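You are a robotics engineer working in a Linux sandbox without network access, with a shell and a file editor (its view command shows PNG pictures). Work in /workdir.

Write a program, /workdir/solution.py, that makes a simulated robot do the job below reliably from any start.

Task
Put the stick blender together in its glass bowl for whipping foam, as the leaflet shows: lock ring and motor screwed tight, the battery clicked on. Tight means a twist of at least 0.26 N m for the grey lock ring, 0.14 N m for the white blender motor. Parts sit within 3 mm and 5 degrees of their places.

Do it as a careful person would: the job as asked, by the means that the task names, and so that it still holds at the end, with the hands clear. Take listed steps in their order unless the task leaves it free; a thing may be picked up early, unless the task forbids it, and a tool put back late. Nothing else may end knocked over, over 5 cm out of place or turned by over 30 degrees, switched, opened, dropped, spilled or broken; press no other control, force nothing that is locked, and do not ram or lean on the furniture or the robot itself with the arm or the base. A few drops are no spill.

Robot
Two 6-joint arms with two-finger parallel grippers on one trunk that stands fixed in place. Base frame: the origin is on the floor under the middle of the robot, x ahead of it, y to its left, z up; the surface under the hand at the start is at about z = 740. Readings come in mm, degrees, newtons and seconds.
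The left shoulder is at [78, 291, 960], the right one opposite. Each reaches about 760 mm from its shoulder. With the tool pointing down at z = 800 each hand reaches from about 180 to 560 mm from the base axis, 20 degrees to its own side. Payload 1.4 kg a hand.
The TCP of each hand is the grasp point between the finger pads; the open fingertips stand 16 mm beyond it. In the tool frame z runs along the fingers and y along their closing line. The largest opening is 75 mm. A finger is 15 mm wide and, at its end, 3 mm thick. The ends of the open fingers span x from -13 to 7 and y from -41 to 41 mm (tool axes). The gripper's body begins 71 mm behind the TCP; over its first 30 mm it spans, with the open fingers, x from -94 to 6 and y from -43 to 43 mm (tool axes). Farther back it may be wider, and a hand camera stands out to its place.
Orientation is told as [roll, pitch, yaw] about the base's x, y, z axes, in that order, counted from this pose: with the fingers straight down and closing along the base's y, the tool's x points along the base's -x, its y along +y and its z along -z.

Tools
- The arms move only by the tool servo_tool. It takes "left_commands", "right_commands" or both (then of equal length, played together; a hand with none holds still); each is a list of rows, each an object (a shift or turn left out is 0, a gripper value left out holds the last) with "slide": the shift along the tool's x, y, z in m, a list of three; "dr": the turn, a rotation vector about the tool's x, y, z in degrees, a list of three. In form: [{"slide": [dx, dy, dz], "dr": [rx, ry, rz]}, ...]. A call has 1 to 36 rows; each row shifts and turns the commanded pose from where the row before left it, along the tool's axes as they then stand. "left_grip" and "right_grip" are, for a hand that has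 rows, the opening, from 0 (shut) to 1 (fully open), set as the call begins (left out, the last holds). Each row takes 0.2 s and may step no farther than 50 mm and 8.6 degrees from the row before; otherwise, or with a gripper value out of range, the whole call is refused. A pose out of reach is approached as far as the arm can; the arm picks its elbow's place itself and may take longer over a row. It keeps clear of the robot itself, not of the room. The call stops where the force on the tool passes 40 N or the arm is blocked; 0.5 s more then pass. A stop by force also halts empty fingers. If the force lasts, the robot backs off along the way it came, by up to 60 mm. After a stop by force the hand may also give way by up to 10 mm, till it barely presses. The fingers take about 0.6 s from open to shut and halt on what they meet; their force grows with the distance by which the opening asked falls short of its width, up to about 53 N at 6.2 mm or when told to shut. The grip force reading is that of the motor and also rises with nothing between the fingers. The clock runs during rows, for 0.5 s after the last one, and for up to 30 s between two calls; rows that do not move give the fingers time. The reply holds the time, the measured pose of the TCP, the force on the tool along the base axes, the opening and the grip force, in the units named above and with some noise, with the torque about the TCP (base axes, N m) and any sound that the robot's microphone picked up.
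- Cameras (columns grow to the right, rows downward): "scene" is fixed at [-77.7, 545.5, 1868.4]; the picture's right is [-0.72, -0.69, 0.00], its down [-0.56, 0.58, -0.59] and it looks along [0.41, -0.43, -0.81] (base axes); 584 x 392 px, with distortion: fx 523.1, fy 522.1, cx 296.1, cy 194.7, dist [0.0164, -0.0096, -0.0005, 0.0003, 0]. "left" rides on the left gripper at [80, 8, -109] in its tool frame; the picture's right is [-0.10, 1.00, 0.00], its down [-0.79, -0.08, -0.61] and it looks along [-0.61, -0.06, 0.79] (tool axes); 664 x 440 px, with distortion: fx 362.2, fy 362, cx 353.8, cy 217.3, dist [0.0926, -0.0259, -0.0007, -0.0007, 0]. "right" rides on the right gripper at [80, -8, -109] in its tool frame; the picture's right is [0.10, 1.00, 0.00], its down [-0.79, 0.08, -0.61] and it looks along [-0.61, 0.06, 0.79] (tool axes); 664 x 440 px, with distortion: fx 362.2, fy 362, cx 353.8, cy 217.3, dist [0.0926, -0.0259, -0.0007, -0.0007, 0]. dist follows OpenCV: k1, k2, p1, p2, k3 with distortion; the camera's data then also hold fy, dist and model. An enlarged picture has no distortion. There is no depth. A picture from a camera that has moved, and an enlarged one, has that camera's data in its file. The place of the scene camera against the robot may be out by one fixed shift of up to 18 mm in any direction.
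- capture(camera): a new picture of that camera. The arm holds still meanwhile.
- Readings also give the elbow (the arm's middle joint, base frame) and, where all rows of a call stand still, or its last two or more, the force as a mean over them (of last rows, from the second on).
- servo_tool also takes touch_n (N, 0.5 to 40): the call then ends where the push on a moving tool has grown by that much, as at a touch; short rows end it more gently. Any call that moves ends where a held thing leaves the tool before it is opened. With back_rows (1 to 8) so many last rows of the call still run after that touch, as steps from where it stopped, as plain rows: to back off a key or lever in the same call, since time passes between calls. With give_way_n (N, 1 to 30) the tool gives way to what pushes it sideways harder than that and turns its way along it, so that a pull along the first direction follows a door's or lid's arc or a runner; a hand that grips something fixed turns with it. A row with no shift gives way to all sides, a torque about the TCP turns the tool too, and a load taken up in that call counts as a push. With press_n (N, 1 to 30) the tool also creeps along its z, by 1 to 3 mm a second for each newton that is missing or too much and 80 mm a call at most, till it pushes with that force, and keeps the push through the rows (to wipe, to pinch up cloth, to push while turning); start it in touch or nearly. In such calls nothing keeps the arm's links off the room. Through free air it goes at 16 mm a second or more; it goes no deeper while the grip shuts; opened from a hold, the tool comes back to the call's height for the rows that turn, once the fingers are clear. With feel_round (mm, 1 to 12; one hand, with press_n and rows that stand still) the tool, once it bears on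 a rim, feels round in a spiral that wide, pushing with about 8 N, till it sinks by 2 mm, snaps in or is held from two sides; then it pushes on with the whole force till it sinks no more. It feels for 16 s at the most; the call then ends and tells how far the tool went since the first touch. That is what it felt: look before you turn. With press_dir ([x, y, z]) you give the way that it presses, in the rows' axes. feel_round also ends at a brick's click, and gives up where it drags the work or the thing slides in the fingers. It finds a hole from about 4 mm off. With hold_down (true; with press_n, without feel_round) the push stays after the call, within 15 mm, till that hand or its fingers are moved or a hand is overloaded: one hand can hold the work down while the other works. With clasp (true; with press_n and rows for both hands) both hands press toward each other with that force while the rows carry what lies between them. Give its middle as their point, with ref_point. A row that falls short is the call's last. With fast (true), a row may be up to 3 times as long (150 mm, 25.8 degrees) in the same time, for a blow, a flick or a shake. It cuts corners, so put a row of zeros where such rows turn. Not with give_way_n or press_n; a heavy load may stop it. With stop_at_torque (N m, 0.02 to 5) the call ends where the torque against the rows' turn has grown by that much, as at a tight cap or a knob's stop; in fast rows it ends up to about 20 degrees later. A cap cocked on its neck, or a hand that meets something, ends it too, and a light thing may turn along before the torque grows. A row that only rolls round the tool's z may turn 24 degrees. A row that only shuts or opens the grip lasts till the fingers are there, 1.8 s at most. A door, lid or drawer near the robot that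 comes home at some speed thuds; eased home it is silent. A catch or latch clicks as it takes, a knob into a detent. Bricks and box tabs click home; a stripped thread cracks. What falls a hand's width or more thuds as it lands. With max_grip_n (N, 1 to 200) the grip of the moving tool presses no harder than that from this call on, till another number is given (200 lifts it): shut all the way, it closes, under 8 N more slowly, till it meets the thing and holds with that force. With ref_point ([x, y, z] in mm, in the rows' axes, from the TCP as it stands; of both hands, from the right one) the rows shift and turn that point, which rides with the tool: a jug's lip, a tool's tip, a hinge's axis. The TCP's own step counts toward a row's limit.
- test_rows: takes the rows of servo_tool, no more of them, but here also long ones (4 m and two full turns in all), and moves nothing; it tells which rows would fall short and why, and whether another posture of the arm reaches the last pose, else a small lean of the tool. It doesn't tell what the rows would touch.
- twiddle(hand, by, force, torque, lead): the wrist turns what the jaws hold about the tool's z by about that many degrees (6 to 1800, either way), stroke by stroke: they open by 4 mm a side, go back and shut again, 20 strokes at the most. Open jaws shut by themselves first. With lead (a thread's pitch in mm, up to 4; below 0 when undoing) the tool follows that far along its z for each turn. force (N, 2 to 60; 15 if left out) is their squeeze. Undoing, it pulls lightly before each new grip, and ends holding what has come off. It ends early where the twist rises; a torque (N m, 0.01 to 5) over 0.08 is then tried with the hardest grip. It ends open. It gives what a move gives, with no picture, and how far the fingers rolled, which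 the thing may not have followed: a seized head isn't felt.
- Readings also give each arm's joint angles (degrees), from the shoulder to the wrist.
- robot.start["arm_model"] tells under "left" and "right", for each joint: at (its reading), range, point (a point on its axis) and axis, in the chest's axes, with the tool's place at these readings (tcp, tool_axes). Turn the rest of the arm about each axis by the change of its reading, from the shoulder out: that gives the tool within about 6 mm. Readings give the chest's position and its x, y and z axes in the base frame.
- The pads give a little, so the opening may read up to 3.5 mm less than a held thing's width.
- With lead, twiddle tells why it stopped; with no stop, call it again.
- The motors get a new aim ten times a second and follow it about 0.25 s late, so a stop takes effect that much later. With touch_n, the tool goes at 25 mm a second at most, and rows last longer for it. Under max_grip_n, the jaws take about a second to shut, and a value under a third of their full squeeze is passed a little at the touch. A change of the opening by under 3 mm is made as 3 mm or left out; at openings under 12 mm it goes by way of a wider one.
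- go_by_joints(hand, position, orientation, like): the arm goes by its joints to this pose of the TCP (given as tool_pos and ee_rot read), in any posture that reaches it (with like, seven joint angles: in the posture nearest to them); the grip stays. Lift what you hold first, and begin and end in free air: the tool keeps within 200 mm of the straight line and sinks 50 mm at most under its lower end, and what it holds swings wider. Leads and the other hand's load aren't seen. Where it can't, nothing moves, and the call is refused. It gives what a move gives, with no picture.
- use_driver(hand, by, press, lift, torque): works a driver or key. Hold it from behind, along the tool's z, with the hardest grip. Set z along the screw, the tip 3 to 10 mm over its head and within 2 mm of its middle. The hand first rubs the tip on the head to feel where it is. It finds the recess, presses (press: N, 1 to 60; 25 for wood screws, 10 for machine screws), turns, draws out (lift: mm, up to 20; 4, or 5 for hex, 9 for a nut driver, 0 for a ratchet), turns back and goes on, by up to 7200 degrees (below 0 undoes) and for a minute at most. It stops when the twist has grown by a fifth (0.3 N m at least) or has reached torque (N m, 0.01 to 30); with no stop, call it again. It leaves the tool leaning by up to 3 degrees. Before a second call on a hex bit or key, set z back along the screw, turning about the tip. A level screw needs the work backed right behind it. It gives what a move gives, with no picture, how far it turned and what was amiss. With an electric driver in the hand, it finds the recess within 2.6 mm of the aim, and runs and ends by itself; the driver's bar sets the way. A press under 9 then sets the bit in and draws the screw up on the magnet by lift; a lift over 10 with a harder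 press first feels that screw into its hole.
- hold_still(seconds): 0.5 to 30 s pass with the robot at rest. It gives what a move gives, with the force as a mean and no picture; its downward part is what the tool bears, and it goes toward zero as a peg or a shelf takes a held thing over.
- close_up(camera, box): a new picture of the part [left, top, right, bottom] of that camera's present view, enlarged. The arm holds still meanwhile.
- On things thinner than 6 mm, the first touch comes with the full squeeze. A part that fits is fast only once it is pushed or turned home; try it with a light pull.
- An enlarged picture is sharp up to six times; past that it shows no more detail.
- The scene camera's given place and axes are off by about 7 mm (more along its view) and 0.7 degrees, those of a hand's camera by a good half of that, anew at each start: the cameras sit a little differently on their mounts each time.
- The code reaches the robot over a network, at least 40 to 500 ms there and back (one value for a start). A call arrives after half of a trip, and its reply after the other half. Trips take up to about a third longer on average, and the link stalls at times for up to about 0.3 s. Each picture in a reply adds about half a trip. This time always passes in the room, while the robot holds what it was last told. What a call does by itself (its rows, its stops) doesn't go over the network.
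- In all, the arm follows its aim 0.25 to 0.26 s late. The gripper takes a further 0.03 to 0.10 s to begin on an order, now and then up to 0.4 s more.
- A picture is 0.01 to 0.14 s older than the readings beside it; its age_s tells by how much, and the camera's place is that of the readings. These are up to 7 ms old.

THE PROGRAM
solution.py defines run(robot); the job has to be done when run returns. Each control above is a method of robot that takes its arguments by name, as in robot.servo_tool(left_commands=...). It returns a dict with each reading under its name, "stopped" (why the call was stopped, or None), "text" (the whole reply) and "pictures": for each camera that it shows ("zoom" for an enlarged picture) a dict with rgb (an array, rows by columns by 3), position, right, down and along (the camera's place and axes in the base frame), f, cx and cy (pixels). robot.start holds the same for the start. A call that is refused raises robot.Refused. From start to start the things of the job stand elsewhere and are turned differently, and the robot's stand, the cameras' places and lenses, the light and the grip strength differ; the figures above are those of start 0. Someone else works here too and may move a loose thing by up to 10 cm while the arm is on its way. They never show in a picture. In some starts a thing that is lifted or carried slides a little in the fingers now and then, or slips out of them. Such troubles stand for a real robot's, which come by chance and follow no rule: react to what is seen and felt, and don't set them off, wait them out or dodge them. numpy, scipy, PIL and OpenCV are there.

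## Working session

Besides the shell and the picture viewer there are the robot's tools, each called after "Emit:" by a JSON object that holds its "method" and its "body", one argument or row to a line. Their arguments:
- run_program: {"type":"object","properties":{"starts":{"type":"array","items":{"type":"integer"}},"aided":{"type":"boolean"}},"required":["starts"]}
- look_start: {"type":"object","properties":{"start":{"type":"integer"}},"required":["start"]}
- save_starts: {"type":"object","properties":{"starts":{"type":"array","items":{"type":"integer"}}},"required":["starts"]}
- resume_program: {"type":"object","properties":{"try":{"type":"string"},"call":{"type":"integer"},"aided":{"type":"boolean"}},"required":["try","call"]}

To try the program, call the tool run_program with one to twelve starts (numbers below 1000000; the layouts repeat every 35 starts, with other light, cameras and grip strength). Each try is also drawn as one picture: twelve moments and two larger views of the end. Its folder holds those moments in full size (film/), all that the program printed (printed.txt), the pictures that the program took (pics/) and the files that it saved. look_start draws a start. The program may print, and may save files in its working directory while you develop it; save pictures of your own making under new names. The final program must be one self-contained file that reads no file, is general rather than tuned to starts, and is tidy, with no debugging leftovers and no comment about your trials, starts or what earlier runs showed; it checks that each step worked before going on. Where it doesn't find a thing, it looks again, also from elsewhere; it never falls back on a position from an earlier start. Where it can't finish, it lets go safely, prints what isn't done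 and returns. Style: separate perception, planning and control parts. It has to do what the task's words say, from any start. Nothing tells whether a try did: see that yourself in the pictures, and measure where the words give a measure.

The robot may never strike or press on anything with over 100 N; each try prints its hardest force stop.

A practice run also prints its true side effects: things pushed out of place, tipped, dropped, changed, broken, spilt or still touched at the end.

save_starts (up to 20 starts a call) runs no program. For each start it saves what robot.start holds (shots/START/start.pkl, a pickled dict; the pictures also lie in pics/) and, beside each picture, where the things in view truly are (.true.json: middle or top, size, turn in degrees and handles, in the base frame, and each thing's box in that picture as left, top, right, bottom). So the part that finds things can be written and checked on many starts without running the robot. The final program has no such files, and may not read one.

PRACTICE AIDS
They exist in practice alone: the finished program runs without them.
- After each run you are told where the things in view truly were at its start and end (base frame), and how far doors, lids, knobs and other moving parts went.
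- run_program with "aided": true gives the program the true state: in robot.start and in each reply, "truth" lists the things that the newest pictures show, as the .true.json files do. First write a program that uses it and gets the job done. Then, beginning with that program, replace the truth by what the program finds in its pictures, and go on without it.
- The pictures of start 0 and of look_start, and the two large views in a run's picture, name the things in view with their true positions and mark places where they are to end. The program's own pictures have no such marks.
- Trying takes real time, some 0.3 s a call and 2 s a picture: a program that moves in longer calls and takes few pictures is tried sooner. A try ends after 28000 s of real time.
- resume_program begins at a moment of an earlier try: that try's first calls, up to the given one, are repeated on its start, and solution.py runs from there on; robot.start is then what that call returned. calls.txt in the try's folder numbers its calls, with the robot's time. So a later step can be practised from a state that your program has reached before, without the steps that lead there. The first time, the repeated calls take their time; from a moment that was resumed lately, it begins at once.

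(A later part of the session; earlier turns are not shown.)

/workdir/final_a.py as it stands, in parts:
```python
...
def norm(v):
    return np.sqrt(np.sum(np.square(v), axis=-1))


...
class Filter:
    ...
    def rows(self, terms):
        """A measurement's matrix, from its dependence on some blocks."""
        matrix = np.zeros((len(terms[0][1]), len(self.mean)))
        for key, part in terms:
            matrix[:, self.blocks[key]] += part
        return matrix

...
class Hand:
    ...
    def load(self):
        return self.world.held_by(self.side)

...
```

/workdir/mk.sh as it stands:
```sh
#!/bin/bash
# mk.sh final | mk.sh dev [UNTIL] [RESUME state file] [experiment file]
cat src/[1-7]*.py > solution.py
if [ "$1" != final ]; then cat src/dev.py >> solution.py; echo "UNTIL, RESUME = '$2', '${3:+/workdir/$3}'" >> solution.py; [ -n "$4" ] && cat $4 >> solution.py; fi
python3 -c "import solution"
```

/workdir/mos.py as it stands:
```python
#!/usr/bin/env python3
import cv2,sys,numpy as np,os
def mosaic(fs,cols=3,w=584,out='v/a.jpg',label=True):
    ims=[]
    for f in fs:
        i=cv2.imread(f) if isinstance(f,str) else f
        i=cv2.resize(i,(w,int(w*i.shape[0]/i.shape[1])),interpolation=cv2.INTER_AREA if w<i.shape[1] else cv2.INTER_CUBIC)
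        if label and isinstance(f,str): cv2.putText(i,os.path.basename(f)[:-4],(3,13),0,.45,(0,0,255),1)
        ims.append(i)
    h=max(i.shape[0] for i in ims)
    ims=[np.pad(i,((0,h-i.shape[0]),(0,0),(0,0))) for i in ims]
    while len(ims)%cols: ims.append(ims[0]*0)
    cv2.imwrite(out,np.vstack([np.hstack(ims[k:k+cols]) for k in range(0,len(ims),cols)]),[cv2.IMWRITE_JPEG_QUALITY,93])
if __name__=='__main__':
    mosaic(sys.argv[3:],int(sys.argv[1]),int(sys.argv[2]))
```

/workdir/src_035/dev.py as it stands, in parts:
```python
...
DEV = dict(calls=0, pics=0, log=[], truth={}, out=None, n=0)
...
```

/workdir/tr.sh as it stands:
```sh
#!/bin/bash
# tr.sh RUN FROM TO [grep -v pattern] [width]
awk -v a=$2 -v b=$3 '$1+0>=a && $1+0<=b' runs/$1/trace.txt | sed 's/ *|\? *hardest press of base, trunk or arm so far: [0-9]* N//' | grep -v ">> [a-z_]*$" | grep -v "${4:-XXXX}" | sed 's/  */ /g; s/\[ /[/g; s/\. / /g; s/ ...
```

Emit:
{"method": "run_program", "body": {
  "starts": [112,113,114,115,116,117,118,119,120,121,122,123],
  "aided": false
}}

```text
start 112: the program ran to its end; ended at 1098 s after 514 calls; force stops 0; side effects: none; picture: runs/036_start112/film.png
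truly, at the start (base frame, mm): bowl stand middle [594.0, -128.0, 756.0], turned -3.0 degrees; small glass bowl middle [609.0, 78.0, 784.0], turned -90.0 degrees; white blender foot middle [428.0, -85.0, 814.0], turned 122.0 degrees; clear splash lid middle [607.0, -312.0, 762.0], turned -90.0 degrees; teal shaft bush middle [441.0, 34.0, 757.0], turned 21.0 degrees; black drive coupling middle [491.0, -326.0, 760.0], turned -50.0 degrees; grey lock ring middle [432.0, 137.0, 758.0], turned 162.0 degrees; white blender motor middle [468.0, -178.0, 772.0], turned -76.0 degrees; teal battery pack middle [434.0, -293.0, 769.0], turned 88.0 degrees; teal t-shirt middle [561.0, 443.0, 772.0], its own corners (two of the hem, then the upper outer ends) [[565.0, 364.0, 741.0], [557.0, 436.0, 741.0], [659.0, 492.0, 741.0], [484.0, 388.0, 741.0]], the middle of its top edge [584.0, 527.0, 745.0], 20% lying open; green parts board middle [563.0, -116.0, 744.0], turned -90.0 degrees
truly, at the end (base frame, mm): bowl stand middle [284.0, -36.0, 748.0], turned 137.0 degrees; small glass bowl middle [283.0, -36.0, 785.0], turned -173.0 degrees; white blender foot middle [283.0, -37.0, 819.0], turned 69.0 degrees; clear splash lid middle [283.0, -37.0, 828.0], turned -109.0 degrees; grey lock ring middle [283.0, -37.0, 840.0], turned 50.0 degrees; white blender motor middle [283.0, -37.0, 925.0], turned 99.0 degrees; teal battery pack middle [283.0, -37.0, 992.0], turned 58.0 degrees; teal t-shirt middle [561.0, 443.0, 772.0], its own corners (two of the hem, then the upper outer ends) [[565.0, 364.0, 741.0], [557.0, 436.0, 741.0], [659.0, 492.0, 741.0], [484.0, 388.0, 741.0]], the middle of its top edge [584.0, 527.0, 745.0], 20% lying open
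Trying again: the lid is not where it was.
The ring is tight at 0.42 N m.
The motor is tight at 0.20 N m.
The battery has clicked on.

start 113: the program ran to its end; ended at 1187 s after 477 calls; force stops 0; side effects: none; picture: runs/036_start113/film.png
truly, at the start (base frame, mm): bowl stand middle [644.0, -80.0, 756.0], turned -146.0 degrees; small glass bowl middle [630.0, 116.0, 784.0], turned -94.0 degrees; white blender foot middle [500.0, -96.0, 814.0], turned 168.0 degrees; clear splash lid middle [604.0, -273.0, 762.0], turned -94.0 degrees; teal shaft bush middle [442.0, 103.0, 757.0], turned 89.0 degrees; black drive coupling middle [459.0, -324.0, 760.0], turned -94.0 degrees; grey lock ring middle [482.0, 226.0, 758.0], turned -58.0 degrees; white blender motor middle [400.0, -104.0, 764.0], turned -172.0 degrees; teal battery pack middle [431.0, -241.0, 769.0], turned 136.0 degrees; green parts board middle [572.0, -76.0, 744.0], turned -94.0 degrees
truly, at the end (base frame, mm): bowl stand middle [262.0, 2.0, 748.0], turned -106.0 degrees; small glass bowl middle [262.0, 3.0, 785.0], turned 164.0 degrees; white blender foot middle [261.0, 2.0, 819.0], turned 150.0 degrees; clear splash lid middle [261.0, 2.0, 828.0], turned -87.0 degrees; grey lock ring middle [261.0, 2.0, 840.0], turned 152.0 degrees; white blender motor middle [261.0, 2.0, 925.0], turned -99.0 degrees; teal battery pack middle [261.0, 2.0, 992.0], turned -154.0 degrees; teal t-shirt middle [561.0, 493.0, 772.0], its own corners (two of the hem, then the upper outer ends) [[565.0, 414.0, 741.0], [557.0, 486.0, 741.0], [659.0, 542.0, 741.0], [484.0, 438.0, 741.0]], the middle of its top edge [584.0, 577.0, 745.0], 20% lying open
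The ring is tight at 0.42 N m.
The motor is tight at 0.23 N m.
The battery has clicked on.

start 114: the program ran to its end; ended at 1736 s after 647 calls; force stops 1, the hardest at 42 N; side effects: none; picture: runs/036_start114/film.png
truly, at the start (base frame, mm): bowl stand middle [592.0, 19.0, 756.0], turned 179.0 degrees; small glass bowl middle [563.0, 198.0, 784.0], turned -90.0 degrees; white blender foot middle [262.0, 121.0, 763.0], turned -90.0 degrees; clear splash lid middle [562.0, -192.0, 762.0], turned -90.0 degrees; teal shaft bush middle [376.0, 208.0, 757.0], turned -99.0 degrees; black drive coupling middle [399.0, -227.0, 760.0], turned 147.0 degrees; grey lock ring middle [402.0, 374.0, 750.0], turned 75.0 degrees; white blender motor middle [418.0, -118.0, 772.0], turned -83.0 degrees; teal battery pack middle [462.0, -22.0, 769.0], turned 69.0 degrees; green parts board middle [517.0, 3.0, 744.0], turned -90.0 degrees
truly, at the end (base frame, mm): bowl stand middle [273.0, -28.0, 748.0], turned 128.0 degrees; small glass bowl middle [273.0, -27.0, 785.0], turned -43.0 degrees; white blender foot middle [273.0, -28.0, 819.0], turned -107.0 degrees; clear splash lid middle [273.0, -28.0, 828.0], turned 44.0 degrees; grey lock ring middle [273.0, -28.0, 840.0], turned -107.0 degrees; white blender motor middle [273.0, -28.0, 925.0], turned 171.0 degrees; teal battery pack middle [273.0, -28.0, 992.0], turned -12.0 degrees; teal t-shirt middle [511.0, 593.0, 772.0], its own corners (two of the hem, then the upper outer ends) [[515.0, 514.0, 741.0], [507.0, 586.0, 741.0], [609.0, 642.0, 741.0], [434.0, 538.0, 741.0]], the middle of its top edge [534.0, 677.0, 745.0], 20% lying open
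Trying again: the bowl is not where it was.
Trying again: the left hand was stopped.
Trying again: the right hand was stopped.
The ring is tight at 0.39 N m.
The motor is tight at 0.24 N m.
The battery has clicked on.

start 115: the program ran to its end; ended at 1393 s after 584 calls; force stops 0; side effects: none; picture: runs/036_start115/film.png
truly, at the start (base frame, mm): bowl stand middle [593.0, -35.0, 756.0], turned -96.0 degrees; small glass bowl middle [567.0, 148.0, 784.0], turned -90.0 degrees; white blender foot middle [432.0, 48.0, 814.0], turned -90.0 degrees; clear splash lid middle [568.0, -242.0, 762.0], turned -90.0 degrees; teal shaft bush middle [378.0, 128.0, 757.0], turned 73.0 degrees; black drive coupling middle [443.0, -304.0, 760.0], turned 4.0 degrees; grey lock ring middle [427.0, 247.0, 758.0], turned -50.0 degrees; white blender motor middle [443.0, -79.0, 772.0], turned 5.0 degrees; teal battery pack middle [384.0, -251.0, 769.0], turned -155.0 degrees; green parts board middle [522.0, -47.0, 744.0], turned -90.0 degrees; teal t-shirt middle [511.0, 543.0, 772.0], its own corners (two of the hem, then the upper outer ends) [[515.0, 464.0, 741.0], [507.0, 536.0, 741.0], [609.0, 592.0, 741.0], [434.0, 488.0, 741.0]], the middle of its top edge [534.0, 627.0, 745.0], 20% lying open
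truly, at the end (base frame, mm): bowl stand middle [264.0, -28.0, 748.0], turned 62.0 degrees; small glass bowl middle [264.0, -29.0, 785.0], turned -7.0 degrees; white blender foot middle [264.0, -30.0, 819.0], turned -97.0 degrees; clear splash lid middle [264.0, -30.0, 828.0], turned 4.0 degrees; grey lock ring middle [264.0, -30.0, 840.0], turned 169.0 degrees; white blender motor middle [264.0, -30.0, 925.0], turned -159.0 degrees; teal battery pack middle [264.0, -30.0, 992.0], turned -58.0 degrees; teal t-shirt middle [511.0, 543.0, 772.0], its own corners (two of the hem, then the upper outer ends) [[515.0, 464.0, 741.0], [507.0, 536.0, 741.0], [609.0, 592.0, 741.0], [434.0, 488.0, 741.0]], the middle of its top edge [534.0, 627.0, 745.0], 20% lying open
Trying again: the bowl is not where it was.
The ring is tight at 0.38 N m.
The motor is tight at 0.36 N m.
Trying again: the battery slipped out of the hand.
The battery has clicked on.

start 116: the program ran to its end; ended at 1211 s after 577 calls; force stops 0; side effects: none; picture: runs/036_start116/film.png
truly, at the start (base frame, mm): bowl stand middle [584.0, -24.0, 756.0], turned 11.0 degrees; small glass bowl middle [635.0, 149.0, 784.0], turned -91.0 degrees; white blender foot middle [365.0, -98.0, 806.0], turned 74.0 degrees; clear splash lid middle [626.0, -241.0, 762.0], turned -91.0 degrees; teal shaft bush middle [493.0, 132.0, 757.0], turned -91.0 degrees; black drive coupling middle [528.0, -122.0, 760.0], turned 5.0 degrees; grey lock ring middle [477.0, 236.0, 758.0], turned -128.0 degrees; white blender motor middle [403.0, -1.0, 768.0], turned -103.0 degrees; teal battery pack middle [469.0, -190.0, 769.0], turned -59.0 degrees; teal t-shirt middle [561.0, 543.0,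 772.0], its own corners (two of the hem, then the upper outer ends) [[565.0, 464.0, 741.0], [557.0, 536.0, 741.0], [659.0, 592.0, 741.0], [484.0, 488.0, 741.0]], the middle of its top edge [584.0, 627.0, 745.0], 20% lying open
truly, at the end (base frame, mm): bowl stand middle [293.0, -43.0, 748.0], turned 62.0 degrees; small glass bowl middle [293.0, -42.0, 785.0], turned 166.0 degrees; white blender foot middle [294.0, -42.0, 819.0], turned 73.0 degrees; clear splash lid middle [294.0, -42.0, 828.0], turned -83.0 degrees; grey lock ring middle [294.0, -42.0, 840.0], turned 63.0 degrees; white blender motor middle [294.0, -42.0, 925.0], turned 107.0 degrees; teal battery pack middle [294.0, -42.0, 992.0], turned -39.0 degrees; teal t-shirt middle [561.0, 543.0, 772.0], its own corners (two of the hem, then the upper outer ends) [[565.0, 464.0, 741.0], [557.0, 536.0, 741.0], [659.0, 592.0, 741.0], [484.0, 488.0, 741.0]], the middle of its top edge [584.0, 627.0, 745.0], 20% lying open
Trying again: the lid is not where it was.
The ring is tight at 0.38 N m.
The motor is tight at 0.22 N m.
The battery has clicked on.

start 117: the program ran to its end; ended at 1122 s after 553 calls; force stops 0; side effects: none; picture: runs/036_start117/film.png
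truly, at the start (base frame, mm): bowl stand middle [655.0, 14.0, 756.0], turned 171.0 degrees; small glass bowl middle [629.0, 215.0, 784.0], turned -92.0 degrees; white blender foot middle [447.0, 9.0, 814.0], turned 93.0 degrees; clear splash lid middle [635.0, -178.0, 762.0], turned -86.0 degrees; teal shaft bush middle [435.0, 199.0, 756.0], turned -108.0 degrees; black drive coupling middle [493.0, -193.0, 760.0], turned 175.0 degrees; grey lock ring middle [462.0, 375.0, 750.0], turned -15.0 degrees; white blender motor middle [379.0, -83.0, 767.0], turned 119.0 degrees; teal battery pack middle [436.0, -169.0, 769.0], turned -54.0 degrees; green parts board middle [578.0, 21.0, 744.0], turned -92.0 degrees
truly, at the end (base frame, mm): small glass bowl middle [291.0, -43.0, 785.0], turned -163.0 degrees; clear splash lid middle [291.0, -44.0, 828.0], turned -139.0 degrees; grey lock ring middle [291.0, -44.0, 840.0], turned -163.0 degrees; white blender motor middle [291.0, -44.0, 925.0], turned -110.0 degrees; teal battery pack middle [291.0, -44.0, 992.0], turned 6.0 degrees; teal t-shirt middle [561.0, 593.0, 772.0], its own corners (two of the hem, then the upper outer ends) [[565.0, 514.0, 741.0], [557.0, 586.0, 741.0], [659.0, 642.0, 741.0], [484.0, 538.0, 741.0]], the middle of its top edge [584.0, 677.0, 745.0], 20% lying open
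The ring is tight at 0.42 N m.
The motor is tight at 0.31 N m.
The battery has clicked on.

start 118: the program ran to its end; ended at 2898 s after 1421 calls; force stops 0; side effects: none; picture: runs/036_start118/film.png
truly, at the start (base frame, mm): bowl stand middle [651.0, -50.0, 756.0], turned -75.0 degrees; small glass bowl middle [617.0, 161.0, 784.0], turned -90.0 degrees; white blender foot middle [342.0, -39.0, 763.0], turned 99.0 degrees; clear splash lid middle [617.0, -229.0, 762.0], turned -90.0 degrees; teal shaft bush middle [433.0, 134.0, 757.0], turned 98.0 degrees; black drive coupling middle [469.0, -355.0, 748.0], turned 1.0 degrees; grey lock ring middle [488.0, 251.0, 758.0], turned 171.0 degrees; white blender motor middle [433.0, -147.0, 772.0], turned -23.0 degrees; teal battery pack middle [435.0, -233.0, 769.0], turned -83.0 degrees; green parts board middle [572.0, -34.0, 744.0], turned -90.0 degrees
truly, at the end (base frame, mm): bowl stand middle [285.0, -43.0, 748.0], turned 14.0 degrees; small glass bowl middle [313.0, 495.0, 777.0], turned -3.0 degrees; white blender foot middle [329.0, 339.0, 806.0], turned 146.0 degrees; clear splash lid middle [598.0, -252.0, 762.0], turned -90.0 degrees; teal shaft bush middle [433.0, 134.0, 757.0], turned 98.0 degrees; black drive coupling middle [469.0, -355.0, 748.0], turned 1.0 degrees; grey lock ring middle [488.0, 252.0, 758.0], turned 171.0 degrees; white blender motor middle [433.0, -151.0, 772.0], turned -89.0 degrees; teal battery pack middle [435.0, -233.0, 769.0], turned -83.0 degrees; teal t-shirt middle [561.0, 543.0, 772.0], its own corners (two of the hem, then the upper outer ends) [[565.0, 464.0, 741.0], [557.0, 536.0, 741.0], [659.0, 592.0, 741.0], [484.0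, 488.0, 741.0]], the middle of its top edge [584.0, 627.0, 745.0], 20% lying open
Trying again: the stand slipped out of the hand.
Trying again: the stand slipped out of the hand.
Trying again: the stand slipped out of the hand.
Trying again: the stand slipped out of the hand.
Trying again: the stand slipped out of the hand.
Trying again: the bowl does not go on.
Trying again: the bowl does not go on.
Trying again: the bowl does not go on.
Trying again: the bowl is not where it was.
Trying again: the bowl does not go on.
Trying again: the bowl does not go on.
Giving up: the bowl does not go on.
Not done: mount the bowl, mount the foot, mount the lid, mount the bush, mount the ring, screw the ring, mount the coupling, mount the motor, screw the motor, mount the battery

start 119: the program ran to its end; ended at 1306 s after 596 calls; force stops 0; side effects: none; picture: runs/036_start119/film.png
truly, at the start (base frame, mm): bowl stand middle [584.0, 67.0, 756.0], turned 57.0 degrees; small glass bowl middle [575.0, 265.0, 784.0], turned -90.0 degrees; white blender foot middle [300.0, -68.0, 763.0], turned -52.0 degrees; clear splash lid middle [575.0, -125.0, 762.0], turned -90.0 degrees; teal shaft bush middle [420.0, 283.0, 757.0], turned 48.0 degrees; black drive coupling middle [461.0, -160.0, 760.0], turned -60.0 degrees; grey lock ring middle [420.0, 392.0, 755.0], turned -60.0 degrees; white blender motor middle [314.0, 29.0, 764.0], turned -123.0 degrees; teal battery pack middle [433.0, -105.0, 769.0], turned -90.0 degrees; green parts board middle [530.0, 70.0, 744.0], turned -90.0 degrees
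truly, at the end (base frame, mm): small glass bowl middle [295.0, -44.0, 785.0], turned -170.0 degrees; white blender foot middle [295.0, -45.0, 819.0], turned 0.0 degrees; clear splash lid middle [295.0, -45.0, 828.0], turned -144.0 degrees; grey lock ring middle [295.0, -45.0, 840.0], turned 92.0 degrees; white blender motor middle [295.0, -45.0, 925.0], turned 25.0 degrees; teal battery pack middle [295.0, -45.0, 992.0], turned -141.0 degrees; teal t-shirt middle [511.0, 643.0, 772.0], its own corners (two of the hem, then the upper outer ends) [[515.0, 564.0, 741.0], [507.0, 636.0, 741.0], [609.0, 692.0, 741.0], [434.0, 588.0, 741.0]], the middle of its top edge [534.0, 727.0, 745.0], 20% lying open
Trying again: the bush is not where it was.
The ring is tight at 0.40 N m.
The motor is tight at 0.29 N m.
The battery has clicked on.

start 120: the program ran to its end; ended at 2473 s after 1001 calls; force stops 0; side effects: none; picture: runs/036_start120/film.png
truly, at the start (base frame, mm): bowl stand middle [568.0, -140.0, 756.0], turned -95.0 degrees; small glass bowl middle [626.0, 51.0, 784.0], turned -95.0 degrees; white blender foot middle [349.0, -120.0, 763.0], turned -95.0 degrees; clear splash lid middle [589.0, -338.0, 762.0], turned -95.0 degrees; teal shaft bush middle [487.0, 93.0, 757.0], turned 103.0 degrees; black drive coupling middle [427.0, -367.0, 760.0], turned 42.0 degrees; grey lock ring middle [491.0, 178.0, 756.0], turned -179.0 degrees; white blender motor middle [464.0, -225.0, 802.0], turned -95.0 degrees; teal battery pack middle [432.0, -304.0, 769.0], turned 18.0 degrees; green parts board middle [563.0, -139.0, 744.0], turned -95.0 degrees; teal t-shirt middle [561.0, 443.0, 772.0], its own corners (two of the hem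, then the upper outer ends) [[565.0, 364.0, 741.0], [557.0, 436.0, 741.0], [659.0, 492.0, 741.0], [484.0, 388.0, 741.0]], the middle of its top edge [584.0, 527.0, 745.0], 20% lying open
truly, at the end (base frame, mm): bowl stand middle [292.0, -40.0, 748.0], turned -57.0 degrees; small glass bowl middle [292.0, -41.0, 785.0], turned 168.0 degrees; white blender foot middle [293.0, -41.0, 819.0], turned 170.0 degrees; clear splash lid middle [293.0, -41.0, 828.0], turned 172.0 degrees; grey lock ring middle [293.0, -41.0, 840.0], turned -97.0 degrees; white blender motor middle [293.0, -41.0, 925.0], turned -169.0 degrees; teal battery pack middle [293.0, -41.0, 992.0], turned 48.0 degrees; teal t-shirt middle [561.0, 443.0, 772.0], its own corners (two of the hem, then the upper outer ends) [[565.0, 364.0, 741.0], [557.0, 436.0, 741.0], [659.0, 492.0, 741.0], [484.0, 388.0, 741.0]], the middle of its top edge [584.0, 527.0, 745.0], 20% lying open
Trying again: the stand slipped out of the hand.
Trying again: the stand slipped out of the hand.
Trying again: the foot slipped out of the hand.
Trying again: the foot does not sit right.
Trying again: the lid slipped out of the hand.
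Trying again: the lid slipped out of the hand.
Trying again: the lid does not sit right.
The ring is tight at 0.52 N m.
The motor is tight at 0.33 N m.
The battery has clicked on.

start 121: the program ran to its end; ended at 1038 s after 525 calls; force stops 0; side effects: none; picture: runs/036_start121/film.png
truly, at the start (base frame, mm): bowl stand middle [582.0, -42.0, 756.0], turned 167.0 degrees; small glass bowl middle [585.0, 176.0, 784.0], turned -81.0 degrees; white blender foot middle [420.0, 1.0, 814.0], turned -85.0 degrees; clear splash lid middle [575.0, -235.0, 762.0], turned -90.0 degrees; teal shaft bush middle [386.0, 124.0, 757.0], turned 20.0 degrees; black drive coupling middle [427.0, -242.0, 760.0], turned 66.0 degrees; grey lock ring middle [378.0, 214.0, 757.0], turned 111.0 degrees; white blender motor middle [372.0, -80.0, 771.0], turned -179.0 degrees; teal battery pack middle [370.0, -163.0, 766.0], turned 172.0 degrees; green parts board middle [529.0, -40.0, 744.0], turned -90.0 degrees
truly, at the end (base frame, mm): small glass bowl middle [270.0, -41.0, 785.0], turned -135.0 degrees; white blender foot middle [269.0, -42.0, 819.0], turned -25.0 degrees; clear splash lid middle [269.0, -42.0, 828.0], turned 3.0 degrees; grey lock ring middle [269.0, -42.0, 840.0], turned -60.0 degrees; white blender motor middle [269.0, -42.0, 925.0], turned 28.0 degrees; teal battery pack middle [270.0, -42.0, 993.0], turned -171.0 degrees; teal t-shirt middle [511.0, 543.0, 772.0], its own corners (two of the hem, then the upper outer ends) [[515.0, 464.0, 741.0], [507.0, 536.0, 741.0], [609.0, 592.0, 741.0], [434.0, 488.0, 741.0]], the middle of its top edge [534.0, 627.0, 745.0], 20% lying open
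The ring is tight at 0.43 N m.
The motor is tight at 0.33 N m.
The battery has clicked on.

start 122: the program ran to its end; ended at 1086 s after 524 calls; force stops 0; side effects: none; picture: runs/036_start122/film.png
truly, at the start (base frame, mm): bowl stand middle [621.0, -118.0, 756.0], turned -98.0 degrees; small glass bowl middle [625.0, 65.0, 784.0], turned -90.0 degrees; white blender foot middle [498.0, -88.0, 814.0], turned 71.0 degrees; clear splash lid middle [625.0, -325.0, 762.0], turned -90.0 degrees; teal shaft bush middle [429.0, 28.0, 755.0], turned 37.0 degrees; black drive coupling middle [510.0, -411.0, 760.0], turned -160.0 degrees; grey lock ring middle [453.0, 115.0, 758.0], turned -7.0 degrees; white blender motor middle [308.0, -205.0, 764.0], turned -168.0 degrees; teal battery pack middle [417.0, -312.0, 766.0], turned 173.0 degrees; teal t-shirt middle [561.0, 443.0, 772.0], its own corners (two of the hem, then the upper outer ends) [[565.0, 364.0, 741.0], [557.0, 436.0, 741.0], [659.0, 492.0, 741.0], [484.0, 388.0, 741.0]], the middle of its top edge [584.0, 527.0, 745.0], 20% lying open; green parts board middle [580.0, -130.0, 744.0], turned -90.0 degrees
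truly, at the end (base frame, mm): bowl stand middle [286.0, -24.0, 748.0], turned 34.0 degrees; small glass bowl middle [286.0, -25.0, 785.0], turned 170.0 degrees; white blender foot middle [287.0, -24.0, 819.0], turned -13.0 degrees; clear splash lid middle [287.0, -24.0, 828.0], turned -55.0 degrees; grey lock ring middle [287.0, -24.0, 840.0], turned -148.0 degrees; white blender motor middle [287.0, -24.0, 925.0], turned -109.0 degrees; teal battery pack middle [287.0, -24.0, 992.0], turned -138.0 degrees; teal t-shirt middle [561.0, 443.0, 772.0], its own corners (two of the hem, then the upper outer ends) [[565.0, 364.0, 741.0], [557.0, 436.0, 741.0], [659.0, 492.0, 741.0], [484.0, 388.0, 741.0]], the middle of its top edge [584.0, 527.0, 745.0], 20% lying open
The ring is tight at 0.46 N m.
The motor is tight at 0.25 N m.
The battery has clicked on.

start 123: the program ran to its end; ended at 1220 s after 592 calls; force stops 0; side effects: none; picture: runs/036_start123/film.png
truly, at the start (base frame, mm): bowl stand middle [599.0, -23.0, 756.0], turned -176.0 degrees; small glass bowl middle [575.0, 165.0, 784.0], turned -90.0 degrees; white blender foot middle [392.0, 70.0, 814.0], turned -77.0 degrees; clear splash lid middle [575.0, -225.0, 762.0], turned -90.0 degrees; teal shaft bush middle [433.0, 145.0, 757.0], turned -90.0 degrees; black drive coupling middle [461.0, -273.0, 760.0], turned -118.0 degrees; grey lock ring middle [325.0, 236.0, 750.0], turned 110.0 degrees; white blender motor middle [317.0, -133.0, 764.0], turned -77.0 degrees; teal battery pack middle [370.0, -205.0, 766.0], turned -14.0 degrees; green parts board middle [530.0, -30.0, 744.0], turned -90.0 degrees
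truly, at the end (base frame, mm): bowl stand middle [281.0, -48.0, 748.0], turned -115.0 degrees; small glass bowl middle [281.0, -47.0, 785.0], turned -179.0 degrees; white blender foot middle [282.0, -48.0, 819.0], turned -106.0 degrees; clear splash lid middle [282.0, -48.0, 828.0], turned 154.0 degrees; grey lock ring middle [282.0, -48.0, 840.0], turned 56.0 degrees; white blender motor middle [282.0, -48.0, 925.0], turned 50.0 degrees; teal battery pack middle [282.0, -47.0, 992.0], turned 37.0 degrees; teal t-shirt middle [510.0, 543.0, 772.0], its own corners (two of the hem, then the upper outer ends) [[515.0, 464.0, 741.0], [507.0, 536.0, 741.0], [609.0, 593.0, 741.0], [434.0, 488.0, 741.0]], the middle of its top edge [533.0, 627.0, 745.0], 20% lying open
Trying again: the stand slipped out of the hand.
The ring is tight at 0.39 N m.
The motor is tight at 0.31 N m.
The battery has clicked on.
```

```bash
cd /workdir; cp -r src src_036; ls runs/036_start118 | head; ls runs/036_start118/pics | wc -l; cat > xlim.py <<'E'
DEV['limit'] = 700
E
./mk.sh dev mount_ring '' xlim.py
```

```text
calls.txt
film
film.png
pics
printed.txt
solution.py
852
```

Emit:
{"method": "run_program", "body": {
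  "starts": [118,120,114],
  "aided": true
}}

```text
start 118: the program ran to its end; ended at 499 s after 231 calls; force stops 0; side effects: none; picture: runs/037_start118/film.png
truly, at the start (base frame, mm): bowl stand middle [651.0, -50.0, 756.0], turned -75.0 degrees; small glass bowl middle [617.0, 161.0, 784.0], turned -90.0 degrees; white blender foot middle [342.0, -39.0, 763.0], turned 99.0 degrees; clear splash lid middle [617.0, -229.0, 762.0], turned -90.0 degrees; teal shaft bush middle [433.0, 134.0, 757.0], turned 98.0 degrees; black drive coupling middle [469.0, -355.0, 748.0], turned 1.0 degrees; grey lock ring middle [488.0, 251.0, 758.0], turned 171.0 degrees; white blender motor middle [433.0, -147.0, 772.0], turned -23.0 degrees; teal battery pack middle [435.0, -233.0, 769.0], turned -83.0 degrees; green parts board middle [572.0, -34.0, 744.0], turned -90.0 degrees
truly, at the end (base frame, mm): bowl stand middle [288.0, -42.0, 748.0], turned -55.0 degrees; small glass bowl middle [289.0, -42.0, 785.0], turned -166.0 degrees; white blender foot middle [289.0, -43.0, 819.0], turned 87.0 degrees; clear splash lid middle [289.0, -43.0, 828.0], turned 1.0 degrees; teal shaft bush middle [290.0, -42.0, 837.0], turned 69.0 degrees; black drive coupling middle [469.0, -355.0, 748.0], turned 1.0 degrees; grey lock ring middle [488.0, 251.0, 758.0], turned 171.0 degrees; white blender motor middle [433.0, -151.0, 772.0], turned -87.0 degrees; teal battery pack middle [435.0, -233.0, 769.0], turned -83.0 degrees; green parts board middle [572.0, -34.0, 744.0], turned -90.0 degrees
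psta 102; mbow 129; mfoo 158; mlid 191; mbus 231; STOPPED

start 120: the program ran to its end; ended at 656 s after 314 calls; force stops 0; side effects: none; picture: runs/037_start120/film.png
truly, at the start (base frame, mm): bowl stand middle [568.0, -140.0, 756.0], turned -95.0 degrees; small glass bowl middle [626.0, 51.0, 784.0], turned -95.0 degrees; white blender foot middle [349.0, -120.0, 763.0], turned -95.0 degrees; clear splash lid middle [589.0, -338.0, 762.0], turned -95.0 degrees; teal shaft bush middle [487.0, 93.0, 757.0], turned 103.0 degrees; black drive coupling middle [427.0, -367.0, 760.0], turned 42.0 degrees; grey lock ring middle [491.0, 178.0, 756.0], turned -179.0 degrees; white blender motor middle [464.0, -225.0, 802.0], turned -95.0 degrees; teal battery pack middle [432.0, -304.0, 769.0], turned 18.0 degrees; green parts board middle [563.0, -139.0, 744.0], turned -95.0 degrees; teal t-shirt middle [561.0, 443.0, 772.0], its own corners (two of the hem, then the upper outer ends) [[565.0, 364.0, 741.0], [557.0, 436.0, 741.0], [659.0, 492.0, 741.0], [484.0, 388.0, 741.0]], the middle of its top edge [584.0, 527.0, 745.0], 20% lying open
truly, at the end (base frame, mm): bowl stand middle [295.0, -40.0, 748.0], turned -18.0 degrees; small glass bowl middle [295.0, -40.0, 785.0], turned 179.0 degrees; white blender foot middle [296.0, -39.0, 819.0], turned -55.0 degrees; clear splash lid middle [296.0, -39.0, 828.0], turned -87.0 degrees; teal shaft bush middle [296.0, -39.0, 837.0], turned 143.0 degrees; black drive coupling middle [427.0, -367.0, 760.0], turned 41.0 degrees; grey lock ring middle [491.0, 178.0, 756.0], turned -179.0 degrees; white blender motor middle [464.0, -225.0, 802.0], turned -95.0 degrees; teal battery pack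 middle [432.0, -304.0, 769.0], turned 18.0 degrees; green parts board middle [563.0, -139.0, 744.0], turned -95.0 degrees
psta 108; mbow 136; [174 foot does not sit right] Trying again: the foot does not sit right.
mfoo 234; mlid 272; mbus 314; STOPPED

start 114: the program ran to its end; ended at 1195 s after 415 calls; force stops 0; side effects: none; picture: runs/037_start114/film.png
truly, at the start (base frame, mm): bowl stand middle [592.0, 19.0, 756.0], turned 179.0 degrees; small glass bowl middle [563.0, 198.0, 784.0], turned -90.0 degrees; white blender foot middle [262.0, 121.0, 763.0], turned -90.0 degrees; clear splash lid middle [562.0, -192.0, 762.0], turned -90.0 degrees; teal shaft bush middle [376.0, 208.0, 757.0], turned -99.0 degrees; black drive coupling middle [399.0, -227.0, 760.0], turned 147.0 degrees; grey lock ring middle [402.0, 374.0, 750.0], turned 75.0 degrees; white blender motor middle [418.0, -118.0, 772.0], turned -83.0 degrees; teal battery pack middle [462.0, -22.0, 769.0], turned 69.0 degrees; green parts board middle [517.0, 3.0, 744.0], turned -90.0 degrees
truly, at the end (base frame, mm): bowl stand middle [273.0, -25.0, 748.0], turned 101.0 degrees; small glass bowl middle [273.0, -24.0, 785.0], turned -135.0 degrees; white blender foot middle [272.0, -25.0, 819.0], turned -61.0 degrees; clear splash lid middle [273.0, -24.0, 828.0], turned -131.0 degrees; teal shaft bush middle [272.0, -25.0, 837.0], turned -123.0 degrees; grey lock ring middle [402.0, 374.0, 750.0], turned 75.0 degrees; white blender motor middle [422.0, -117.0, 772.0], turned -3.0 degrees; teal battery pack middle [462.0, -22.0, 769.0], turned 69.0 degrees; green parts board middle [517.0, 3.0, 744.0], turned -90.0 degrees
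[48 stand slipped out of hand] Trying again: the stand slipped out of the hand.
[98 stand slipped out of hand] Trying again: the stand slipped out of the hand.
[153 stand slipped out of hand] Trying again: the stand slipped out of the hand.
psta 214; mbow 240; [256 right hand was stopped] Trying again: the right hand was stopped.
mfoo 345; mlid 378; mbus 415; STOPPED
```

```bash
cd /workdir; for r in "38 48" "88 98" "140 153" "240 257"; do ./tr.sh 037_start114 $r 'FIND\|REVIEW\|STEP\|reach.move\|peck\|take.travel\|take.move\|park' 200 | tail -9; echo; done; ls runs/036_start118/pics | sed -n '1,4p;500,503p'
```

```text
38 plan stand left 10 24 merit 21.4 [-24 73 38 47 10 -22] to [275 -30 738.9] 2.8s
41 see l stand ok 0.64,0.64,0.64 /0.93 moved [0 1.9 2.4] 0.2 err [4.5 -0.1 0.3] tilt 0.9/0
43 see l stand ok 0.63,0.63 /0.94 moved [0.1 0.1 0] 0.0 err [3.6 0.5 -1.4] tilt 0.1/0
46 l take.grip 1 [588 73 775] miss [2.3 -0.6 1.2 0.3 -0.2 0.1] F [-5 3 1] Mz -0.07 w 15.5
47 l lift.move 3 [588 71 791] miss [2.5 -2.6 4.6 -0.4 -0.6 0.1] F [4 -2 -6] Mz -0.06 w 15.1
48 >> servo_tool stopped in row 5 (left hand): the held thing left the tool; the commanded pose is now the measured one
48 SETBACK the stand slipped out of the hand
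48 l lift.move 5 [592 67 830] miss [0 0 0 0 0 0] F [1 -1 -1] Mz 0.00 w 0.0

88 plan stand left 10 24 merit 21.4 [-25 71 41 48 14 -32] to [275 -30 738.8] 2.6s
91 see l stand ok 0.64,0.64,0.64 /0.92 moved [-0.4 1.4 0.7] 0.2 err [3.4 0.4 -0.7] tilt 0.6/0
93 see l stand ok 0.61,0.62 /0.94 moved [0 0.2 0] 0.0 err [3.1 0.6 -1.4] tilt 0.1/0
96 l take.grip 1 [582 73 774] miss [-0.8 -0.4 -0.1 0.3 0.2 -0.9] F [-5 2 2] Mz -0.15 w 15.3
97 l lift.move 3 [584 73 789] miss [2 -0.1 3.2 -0.1 -0.2 -0.7] F [6 -3 -6] Mz -0.03 w 15.2
98 >> servo_tool stopped in row 5 (left hand): the held thing left the tool; the commanded pose is now the measured one
98 SETBACK the stand slipped out of the hand
98 l lift.move 5 [585 69 829] miss [0 0 0 0 0 0] F [0 -1 -1] Mz 0.00 w 0.0

141 see l stand ok 0.59,0.60,0.59,0.58 /0.82 moved [-0.1 3.2 -0.2] 0.8 err [3.4 1.7 -2.5] tilt 0.3/0
143 see l stand ok 0.62,0.63 /0.94 moved [0.2 -0.6 0] 0.0 err [3.4 0.9 -1.5] tilt 0.1/0
151 l take.grip 1 [579 73 775] miss [0 -1 1.5 0.1 -0.2 0.3] F [-1 1 2] Mz -0.08 w 15.5
152 l lift.move 3 [583 71 792] miss [3.6 -2.7 6.3 -0.5 -1.4 0.4] F [0 1 -6] Mz 0.05 w 15.1
153 >> servo_tool stopped in row 5 (left hand): the held thing left the tool; the commanded pose is now the measured one
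153 SETBACK the stand slipped out of the hand
153 l lift.move 5 [584 66 831] miss [0 0 0 0 0 0] F [0 -1 -1] Mz -0.02 w 0.0

244 see r foot ok 0.63,0.63,0.63 /0.90 moved [2.4 -0.4 2.4] 0.5 err [5.3 -0.9 -0.6] tilt 96.4/96
246 see r foot ok 0.63,0.63 /0.78 moved [0.3 -0.5 0.2] 0.2 err [5.7 -1.4 -0.4] tilt 96.3/96
252 r take.grip 1 [266 122 768] miss [-0.1 2.5 2 0.3 0.8 -1] F [0 0 4] Mz -0.01 w 32.9
253 r lift.move 3 [267 123 780] miss [0.8 3.5 1.9 0.4 0.8 -1] F [2 2 -2] Mz -0.03 w 32.9
254 r lift.move 5 [270 123 814] miss [1.1 3.6 2.6 0.5 0.9 -1.1] F [0 0 -2] Mz -0.01 w 32.9
255 see r foot ok 0.63,0.63,0.63 /0.65 moved [1.6 1 -0.3] 1.2 err [6.6 -1.9 2.2] tilt 96.8/96
256 >> servo_tool right hand out of reach, approached as far as the arm can: row 5 (row 5: joint 4 at its end (1 is at the shoulder); short by 8.0 mm and 0.0 degrees)
256 SETBACK the right hand was stopped
256 r carry_over.travel 52 [292 153 886] miss [0 0 0 0 0 -0] F [-2 -2 -2] Mz 0.05 w 32.9

000_left.json
000_left.png
000_right.json
000_right.png
376_right.png
378_right.json
378_right.png
383_zoom.json
```

```bash
cd /workdir && cat > st3.py <<'E'
import re,glob,collections,sys
C=collections.defaultdict(lambda:[0,0]); rows=[]
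for f in sorted(sum([glob.glob(g+'/trace.txt') for g in sys.argv[1:]],[])):
    cur=None; plan={}
    for l in open(f):
        a=l.split()
        if len(a)<3: continue
        if a[1]=='plan' and a[3]!='None': plan[a[2]]=a[5]
        if a[1]=='see' and a[4]=='ok':
            last=a[3]
            if cur and cur[0]==last and len(cur)==5: cur.append(re.search(r'\] (\S+)',l)[1])
        if 'take.grip' in l: cur=[last,plan.get(last),f[5:8]+f[14:17].strip('/'),re.search(r'\[(.*?)\]',l)[1].split()[2],'']; C[last][0]+=1; rows.append(cur)
        if 'left the tool' in l and cur: C[cur[0]][1]+=1; cur[4]='SLIP'+re.search(r'row (\d+)',l)[1]; cur=None
print(dict(C))
by=collections.defaultdict(list)
for r in rows:
    if r[0]=='stand': by[r[1]].append(r[3][1:-1]+('/'+r[5] if len(r)>5 else '')+(' '+r[4] if r[4] else ''))
for k,v in by.items(): print(k,', '.join(sorted(v)))
E
python3 st3.py 'runs/03[0-7]_*'; grep -n "" runs/036_start118/calls.txt | awk '{print $4}' | uniq -c | awk '{n+=$1; if ($2=="go_by_joints") printf "%d ", n}'; ls runs/036_start118/pics | grep zoom.png | cut -d_ -f1 | sort -n | tr '\n' ' ' | cut -c1-420
```

```text
{'stand': [75, 13], 'bowl': [55, 0], 'foot': [89, 2], 'lid': [68, 4], 'bush': [56, 1], 'ring': [55, 0], 'coupling': [54, 0], 'motor': [66, 1], 'battery': [54, 2]}
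0 64/0.6, 64/1.8 SLIP36, 64/3.2, 65/1.1, 65/1.5, 66/6.1, 69/1.6, 71/0.4, 71/0.6, 71/0.9, 71/1.2, 71/1.5, 71/5.5, 72 SLIP5, 72/0.1, 72/0.1, 72/0.1, 72/0.3, 72/0.5, 72/0.7, 72/0.7 SLIP3, 72/0.8, 72/0.9, 72/1.1, 72/1.4, 72/1.8, 72/2.3, 72/2.5, 72/2.8, 72/5.9, 72/9.6, 73 SLIP4, 73/0.9, 73/1.2, 74/1.6, 75/1.6, 84/1.1
36 70/2.1, 73/0.3, 73/1.1, 73/3.5, 73/3.7, 73/8.3, 73/9.8 SLIP5, 74 SLIP5, 74/0.6, 74/10.9, 74/3.4, 74/5.9, 75/4.5
-12 65/1.7, 72/2.1, 73/0.7, 73/12.0 SLIP17, 74/0.5, 74/10.6 SLIP3, 74/2.6, 85/1.9
48 73/0.3, 74/0.2, 75/6.2 SLIP3
24 73/0.4, 73/1.1, 73/1.3, 73/1.5, 74 SLIP5, 74/11.5, 74/2.2, 74/2.2, 74/8.1 SLIP4, 75 SLIP5, 75 SLIP5, 75/1.7, 76/4.2
54 72/3.6
1 5 93 154 201 249 296 011 013 015 018 049 051 058 062 069 105 107 176 178 228 230 279 281 330 332 383 385 394 396 403 406 408 421 422 424 425 433 435 436 444 446 447 456 458 459 467 469 470 478 480 481 489 491 492 501 503 504 512 514 515 523 525 526 534 551 577 580 583 585 598 599 601 602 610 612 613 621 623 624 632 634 635 644 646 647 655 657 658 666 668 669 677 679 680 688 690 691 700 702 703 711 727 753 756 759 761 778 779 781 782 790 
```

```bash
cd /workdir; P=runs/036_start118/pics; python3 mos.py 3 560 $P/{396,408,421,424,425,435,436,515,526}_zoom.png
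```

```text
(no output)
```

View /workdir/v/a.jpg

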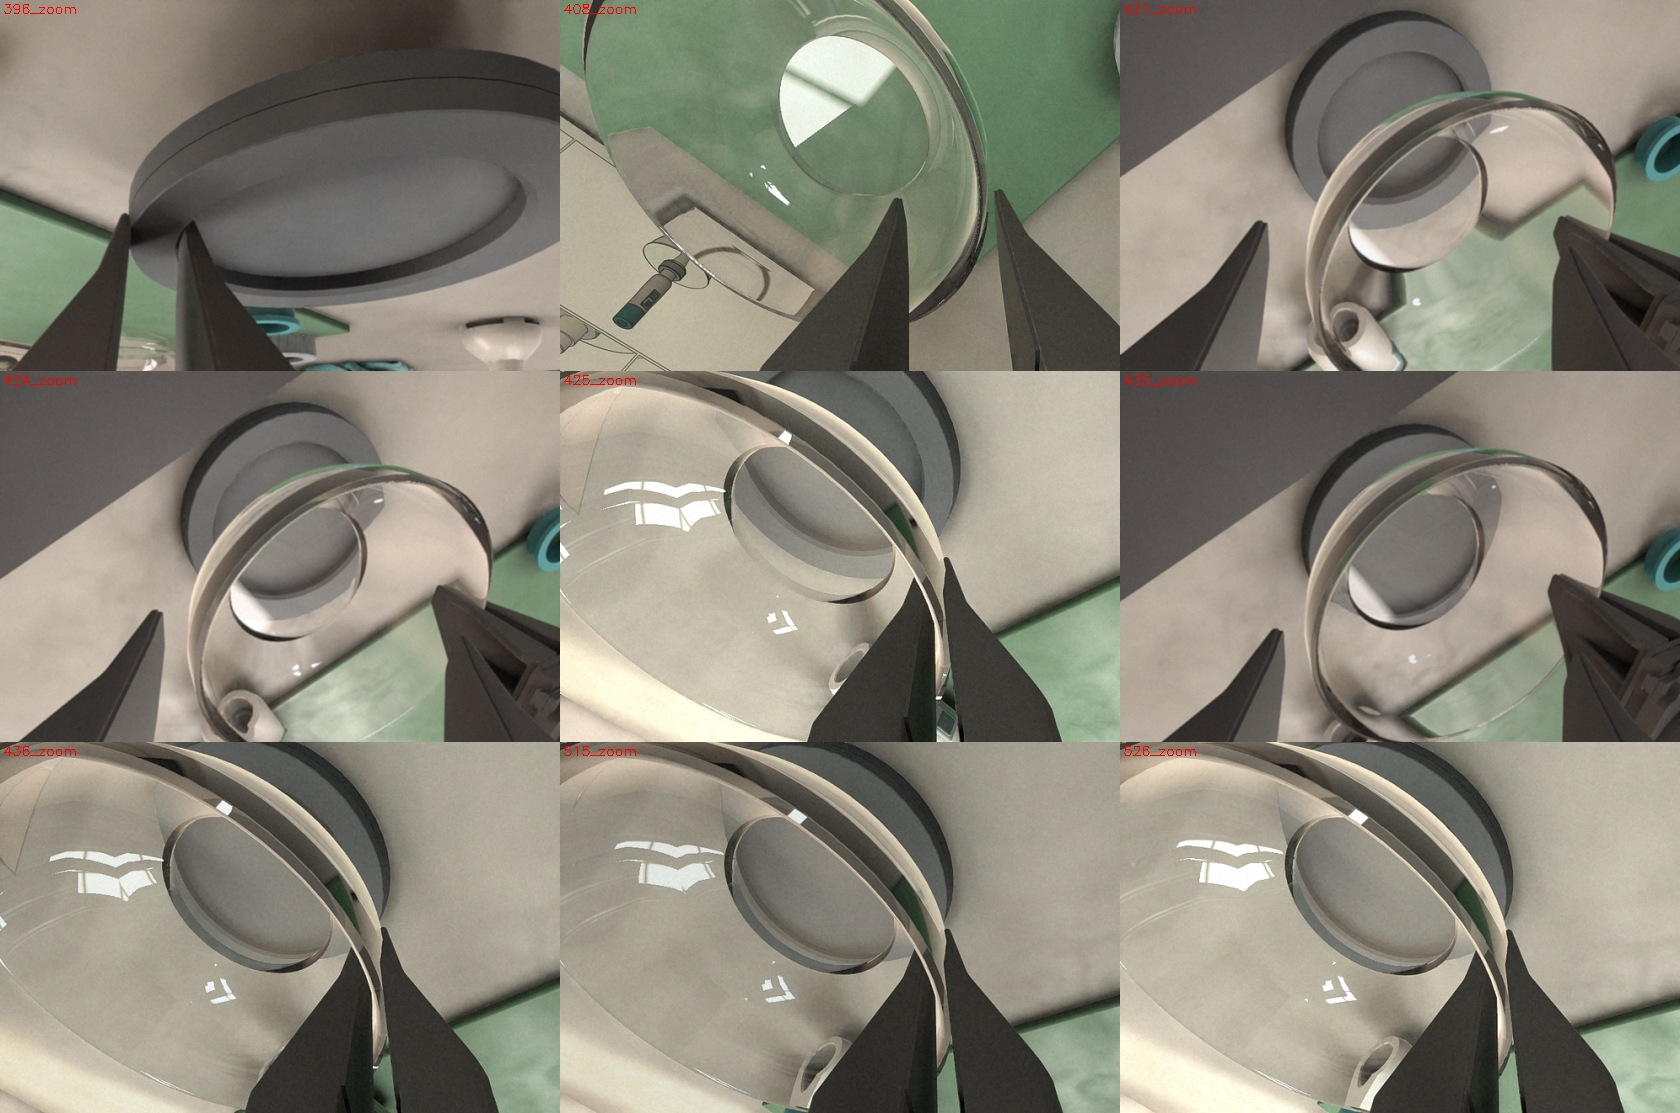

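```bash
cd /workdir && head -3 runs/036_start118/calls.txt; awk '{printf "%s", ($4=="servo_tool")?"s":($4=="close_up")?"Z":($4=="capture")?"c":($4=="go_by_joints")?"[G"$1"]":"?"; if ($1%100==0) printf "|%d\n",$1}' runs/036_start118/calls.txt | head -8; python3 - <<'E'
import json,glob,numpy as np
for f in sorted(glob.glob('runs/036_start118/pics/*.json'),key=lambda f:int(f.split('/')[-1].split('_')[0])):
    n=int(f.split('/')[-1].split('_')[0])
    if 383<=n<=459 or n in (515,526):
        d=json.load(open(f)); print(f.split('/')[-1][:-5],np.round(d['position']),np.round(d['along'],2))
E
```

```text
1 0.9 s go_by_joints
2 1.8 s servo_tool
3 3.7 s servo_tool
[G1]sss[G5]sssZsZsZsZscscscscscsscscscscscssZsZsssssZssZsssssZssssscscscscscsscscscscscsssZsZsssss[G93]ssssssc|100
scsscscscsscscscscscsscscscscscssscssscscscssZsZsssss[G154]sssscscsscscscsscscscscscsscscscscscssZsZsssss|200
[G201]sssscscsscscscsscscscscscsscscscscscssZsZssssss[G249]sssscscsscscscsscscscscscsscscscscscssZsZsssss[G296]ssss|300
cscscsscscscsscscscscscsscscscscscsssZsZssssssssZsZssssssZssZsZsssssssscssZZsZZsssssssZsZZsssssssZsZ|400
ZsssssssZsZZsssssssZsZZsssssssZsZZsssssssZsZZsssssssZsZZsssssssZsZZsssssssZsZZsssssssZsssssscsssssss|500
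sZsscscscscscsscscscscscssZssZssZsZssssssscsssZZsZZsssssssZsZZsssssssZsZZsssssssZsZZsssssssZsZZsssss|600
ssZsZZsssssssZsZZsssssssZsZZsssssssZsZZsssssssZsZZsssssssZsssssscssssssssZsscscscscscsscscscscscssZs|700
sZssZsZssssssssssscsssZZsZZsssssssZsZZsssssssZsZZsssssssZsZZsssssssZsZZsssssssZsZZsssssssZsZZsssssss|800
383_zoom [493. -19. 863.] [ 0.85 -0.46 -0.25]
385_zoom [499. -23. 840.] [ 0.85 -0.46 -0.25]
394_zoom [500. -19. 866.] [ 0.86 -0.46 -0.24]
396_zoom [ 223. -163.  852.] [ 0.72  0.65 -0.26]
403_zoom [ 216. -166.  876.] [ 0.7   0.65 -0.29]
406_zoom [493. 194. 962.] [ 0.64  0.2  -0.74]
408_zoom [492. 199. 947.] [ 0.61  0.18 -0.77]
418_left [488. 204. 961.] [ 0.63  0.2  -0.75]
421_zoom [  73.  -72. 1050.] [ 0.77 -0.02 -0.64]
422_zoom [296.  94. 940.] [ 0.37 -0.67 -0.64]
424_zoom [  73.  -72. 1050.] [ 0.77 -0.02 -0.64]
425_zoom [291.  92. 930.] [ 0.35 -0.66 -0.67]
433_zoom [  73.  -72. 1050.] [ 0.77 -0.02 -0.64]
435_zoom [  73.  -72. 1050.] [ 0.77 -0.02 -0.64]
436_zoom [282.  99. 920.] [ 0.36 -0.64 -0.68]
444_zoom [  73.  -72. 1050.] [ 0.77 -0.02 -0.64]
446_zoom [  73.  -72. 1050.] [ 0.77 -0.02 -0.64]
447_zoom [278. 100. 921.] [ 0.37 -0.63 -0.69]
456_zoom [  73.  -72. 1050.] [ 0.77 -0.02 -0.64]
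458_zoom [  73.  -72. 1050.] [ 0.77 -0.02 -0.64]
459_zoom [276.  99. 922.] [ 0.37 -0.61 -0.7 ]
515_zoom [262.  99. 922.] [ 0.43 -0.59 -0.68]
526_zoom [261.  98. 921.] [ 0.44 -0.58 -0.68]
```

```bash
cd /workdir; python3 - <<'E'
import json,glob,numpy as np
P=[]
for f in sorted(glob.glob('runs/036_start118/pics/*left.json'),key=lambda f:int(f.split('/')[-1].split('_')[0])):
    n=int(f.split('/')[-1].split('_')[0]); d=json.load(open(f)); P.append((n,np.array(d['position']),np.array(d['along'])))
ref=P[1:6]
for n,p,a in P[6:]:
    for k in (0,4):
        if np.linalg.norm(p-ref[k][1])<60 and a@ref[k][2]>0.98 and n<1000: print(n,k,np.round(p-ref[k][1]),end='; ')
E
echo; grep -h ">>" runs/03*/trace.txt | sed 's/^[0-9]* *>> *//; s/-\?[0-9][0-9.]*/N/g; s/left\|right/S/g' | tr '|' '\n' | sed 's/^ *//; s/ *$//; s/^servo_tool //' | cut -c1-200 | sort | uniq -c | sort -rn | head -24
```

```text
77 0 [ 1. -0.  1.]; 86 4 [ 0. -0. -0.]; 137 0 [ 1. -1.  2.]; 146 4 [ 1. -1.  2.]; 204 0 [ 1. -0.  2.]; 212 4 [-1. -0.  2.]; 255 0 [ 2. -2.  2.]; 263 4 [ 1. -2.  4.]; 306 0 [ 1. -3.  3.]; 315 4 [ 2. -2.  5.]; 358 0 [ 2. -4.  4.]; 367 4 [ 3. -3.  5.]; 554 0 [ 2. -4.  4.]; 562 4 [ 3. -2.  5.]; 730 0 [ 1. -4.  4.]; 738 4 [ 3. -3.  5.]; 909 0 [ 2. -4.  5.]; 917 4 [ 3. -3.  5.]; 953 0 [ 2. -4.  4.]; 961 4 [ 4. -2.  6.]; 
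     44 heard: snap
     30 heard: thud
     23 stopped in row N (S hand): the held thing S the tool; the commanded pose is now the measured one
      5 stopped in row N (S hand): the force on the tool passed its limit at N N (the readings are from after the stop); the commanded pose is now the measured one
      2 heard: thud, thud
      1 heard: thud, thud, thud, thud
      1 S hand out of reach, approached as far as the arm can: row N (row N: the arm would meet the other arm; short by N mm and N degrees)
      1 S hand out of reach, approached as far as the arm can: row N (row N: the arm is stretched; short by N mm and N degrees)
      1 S hand out of reach, approached as far as the arm can: row N (row N: the arm can't take that pose from this posture; short by N mm and N degrees)
      1 S hand out of reach, approached as far as the arm can: row N (row N: joint N at its end (N is at the shoulder); short by N mm and N degrees)
```

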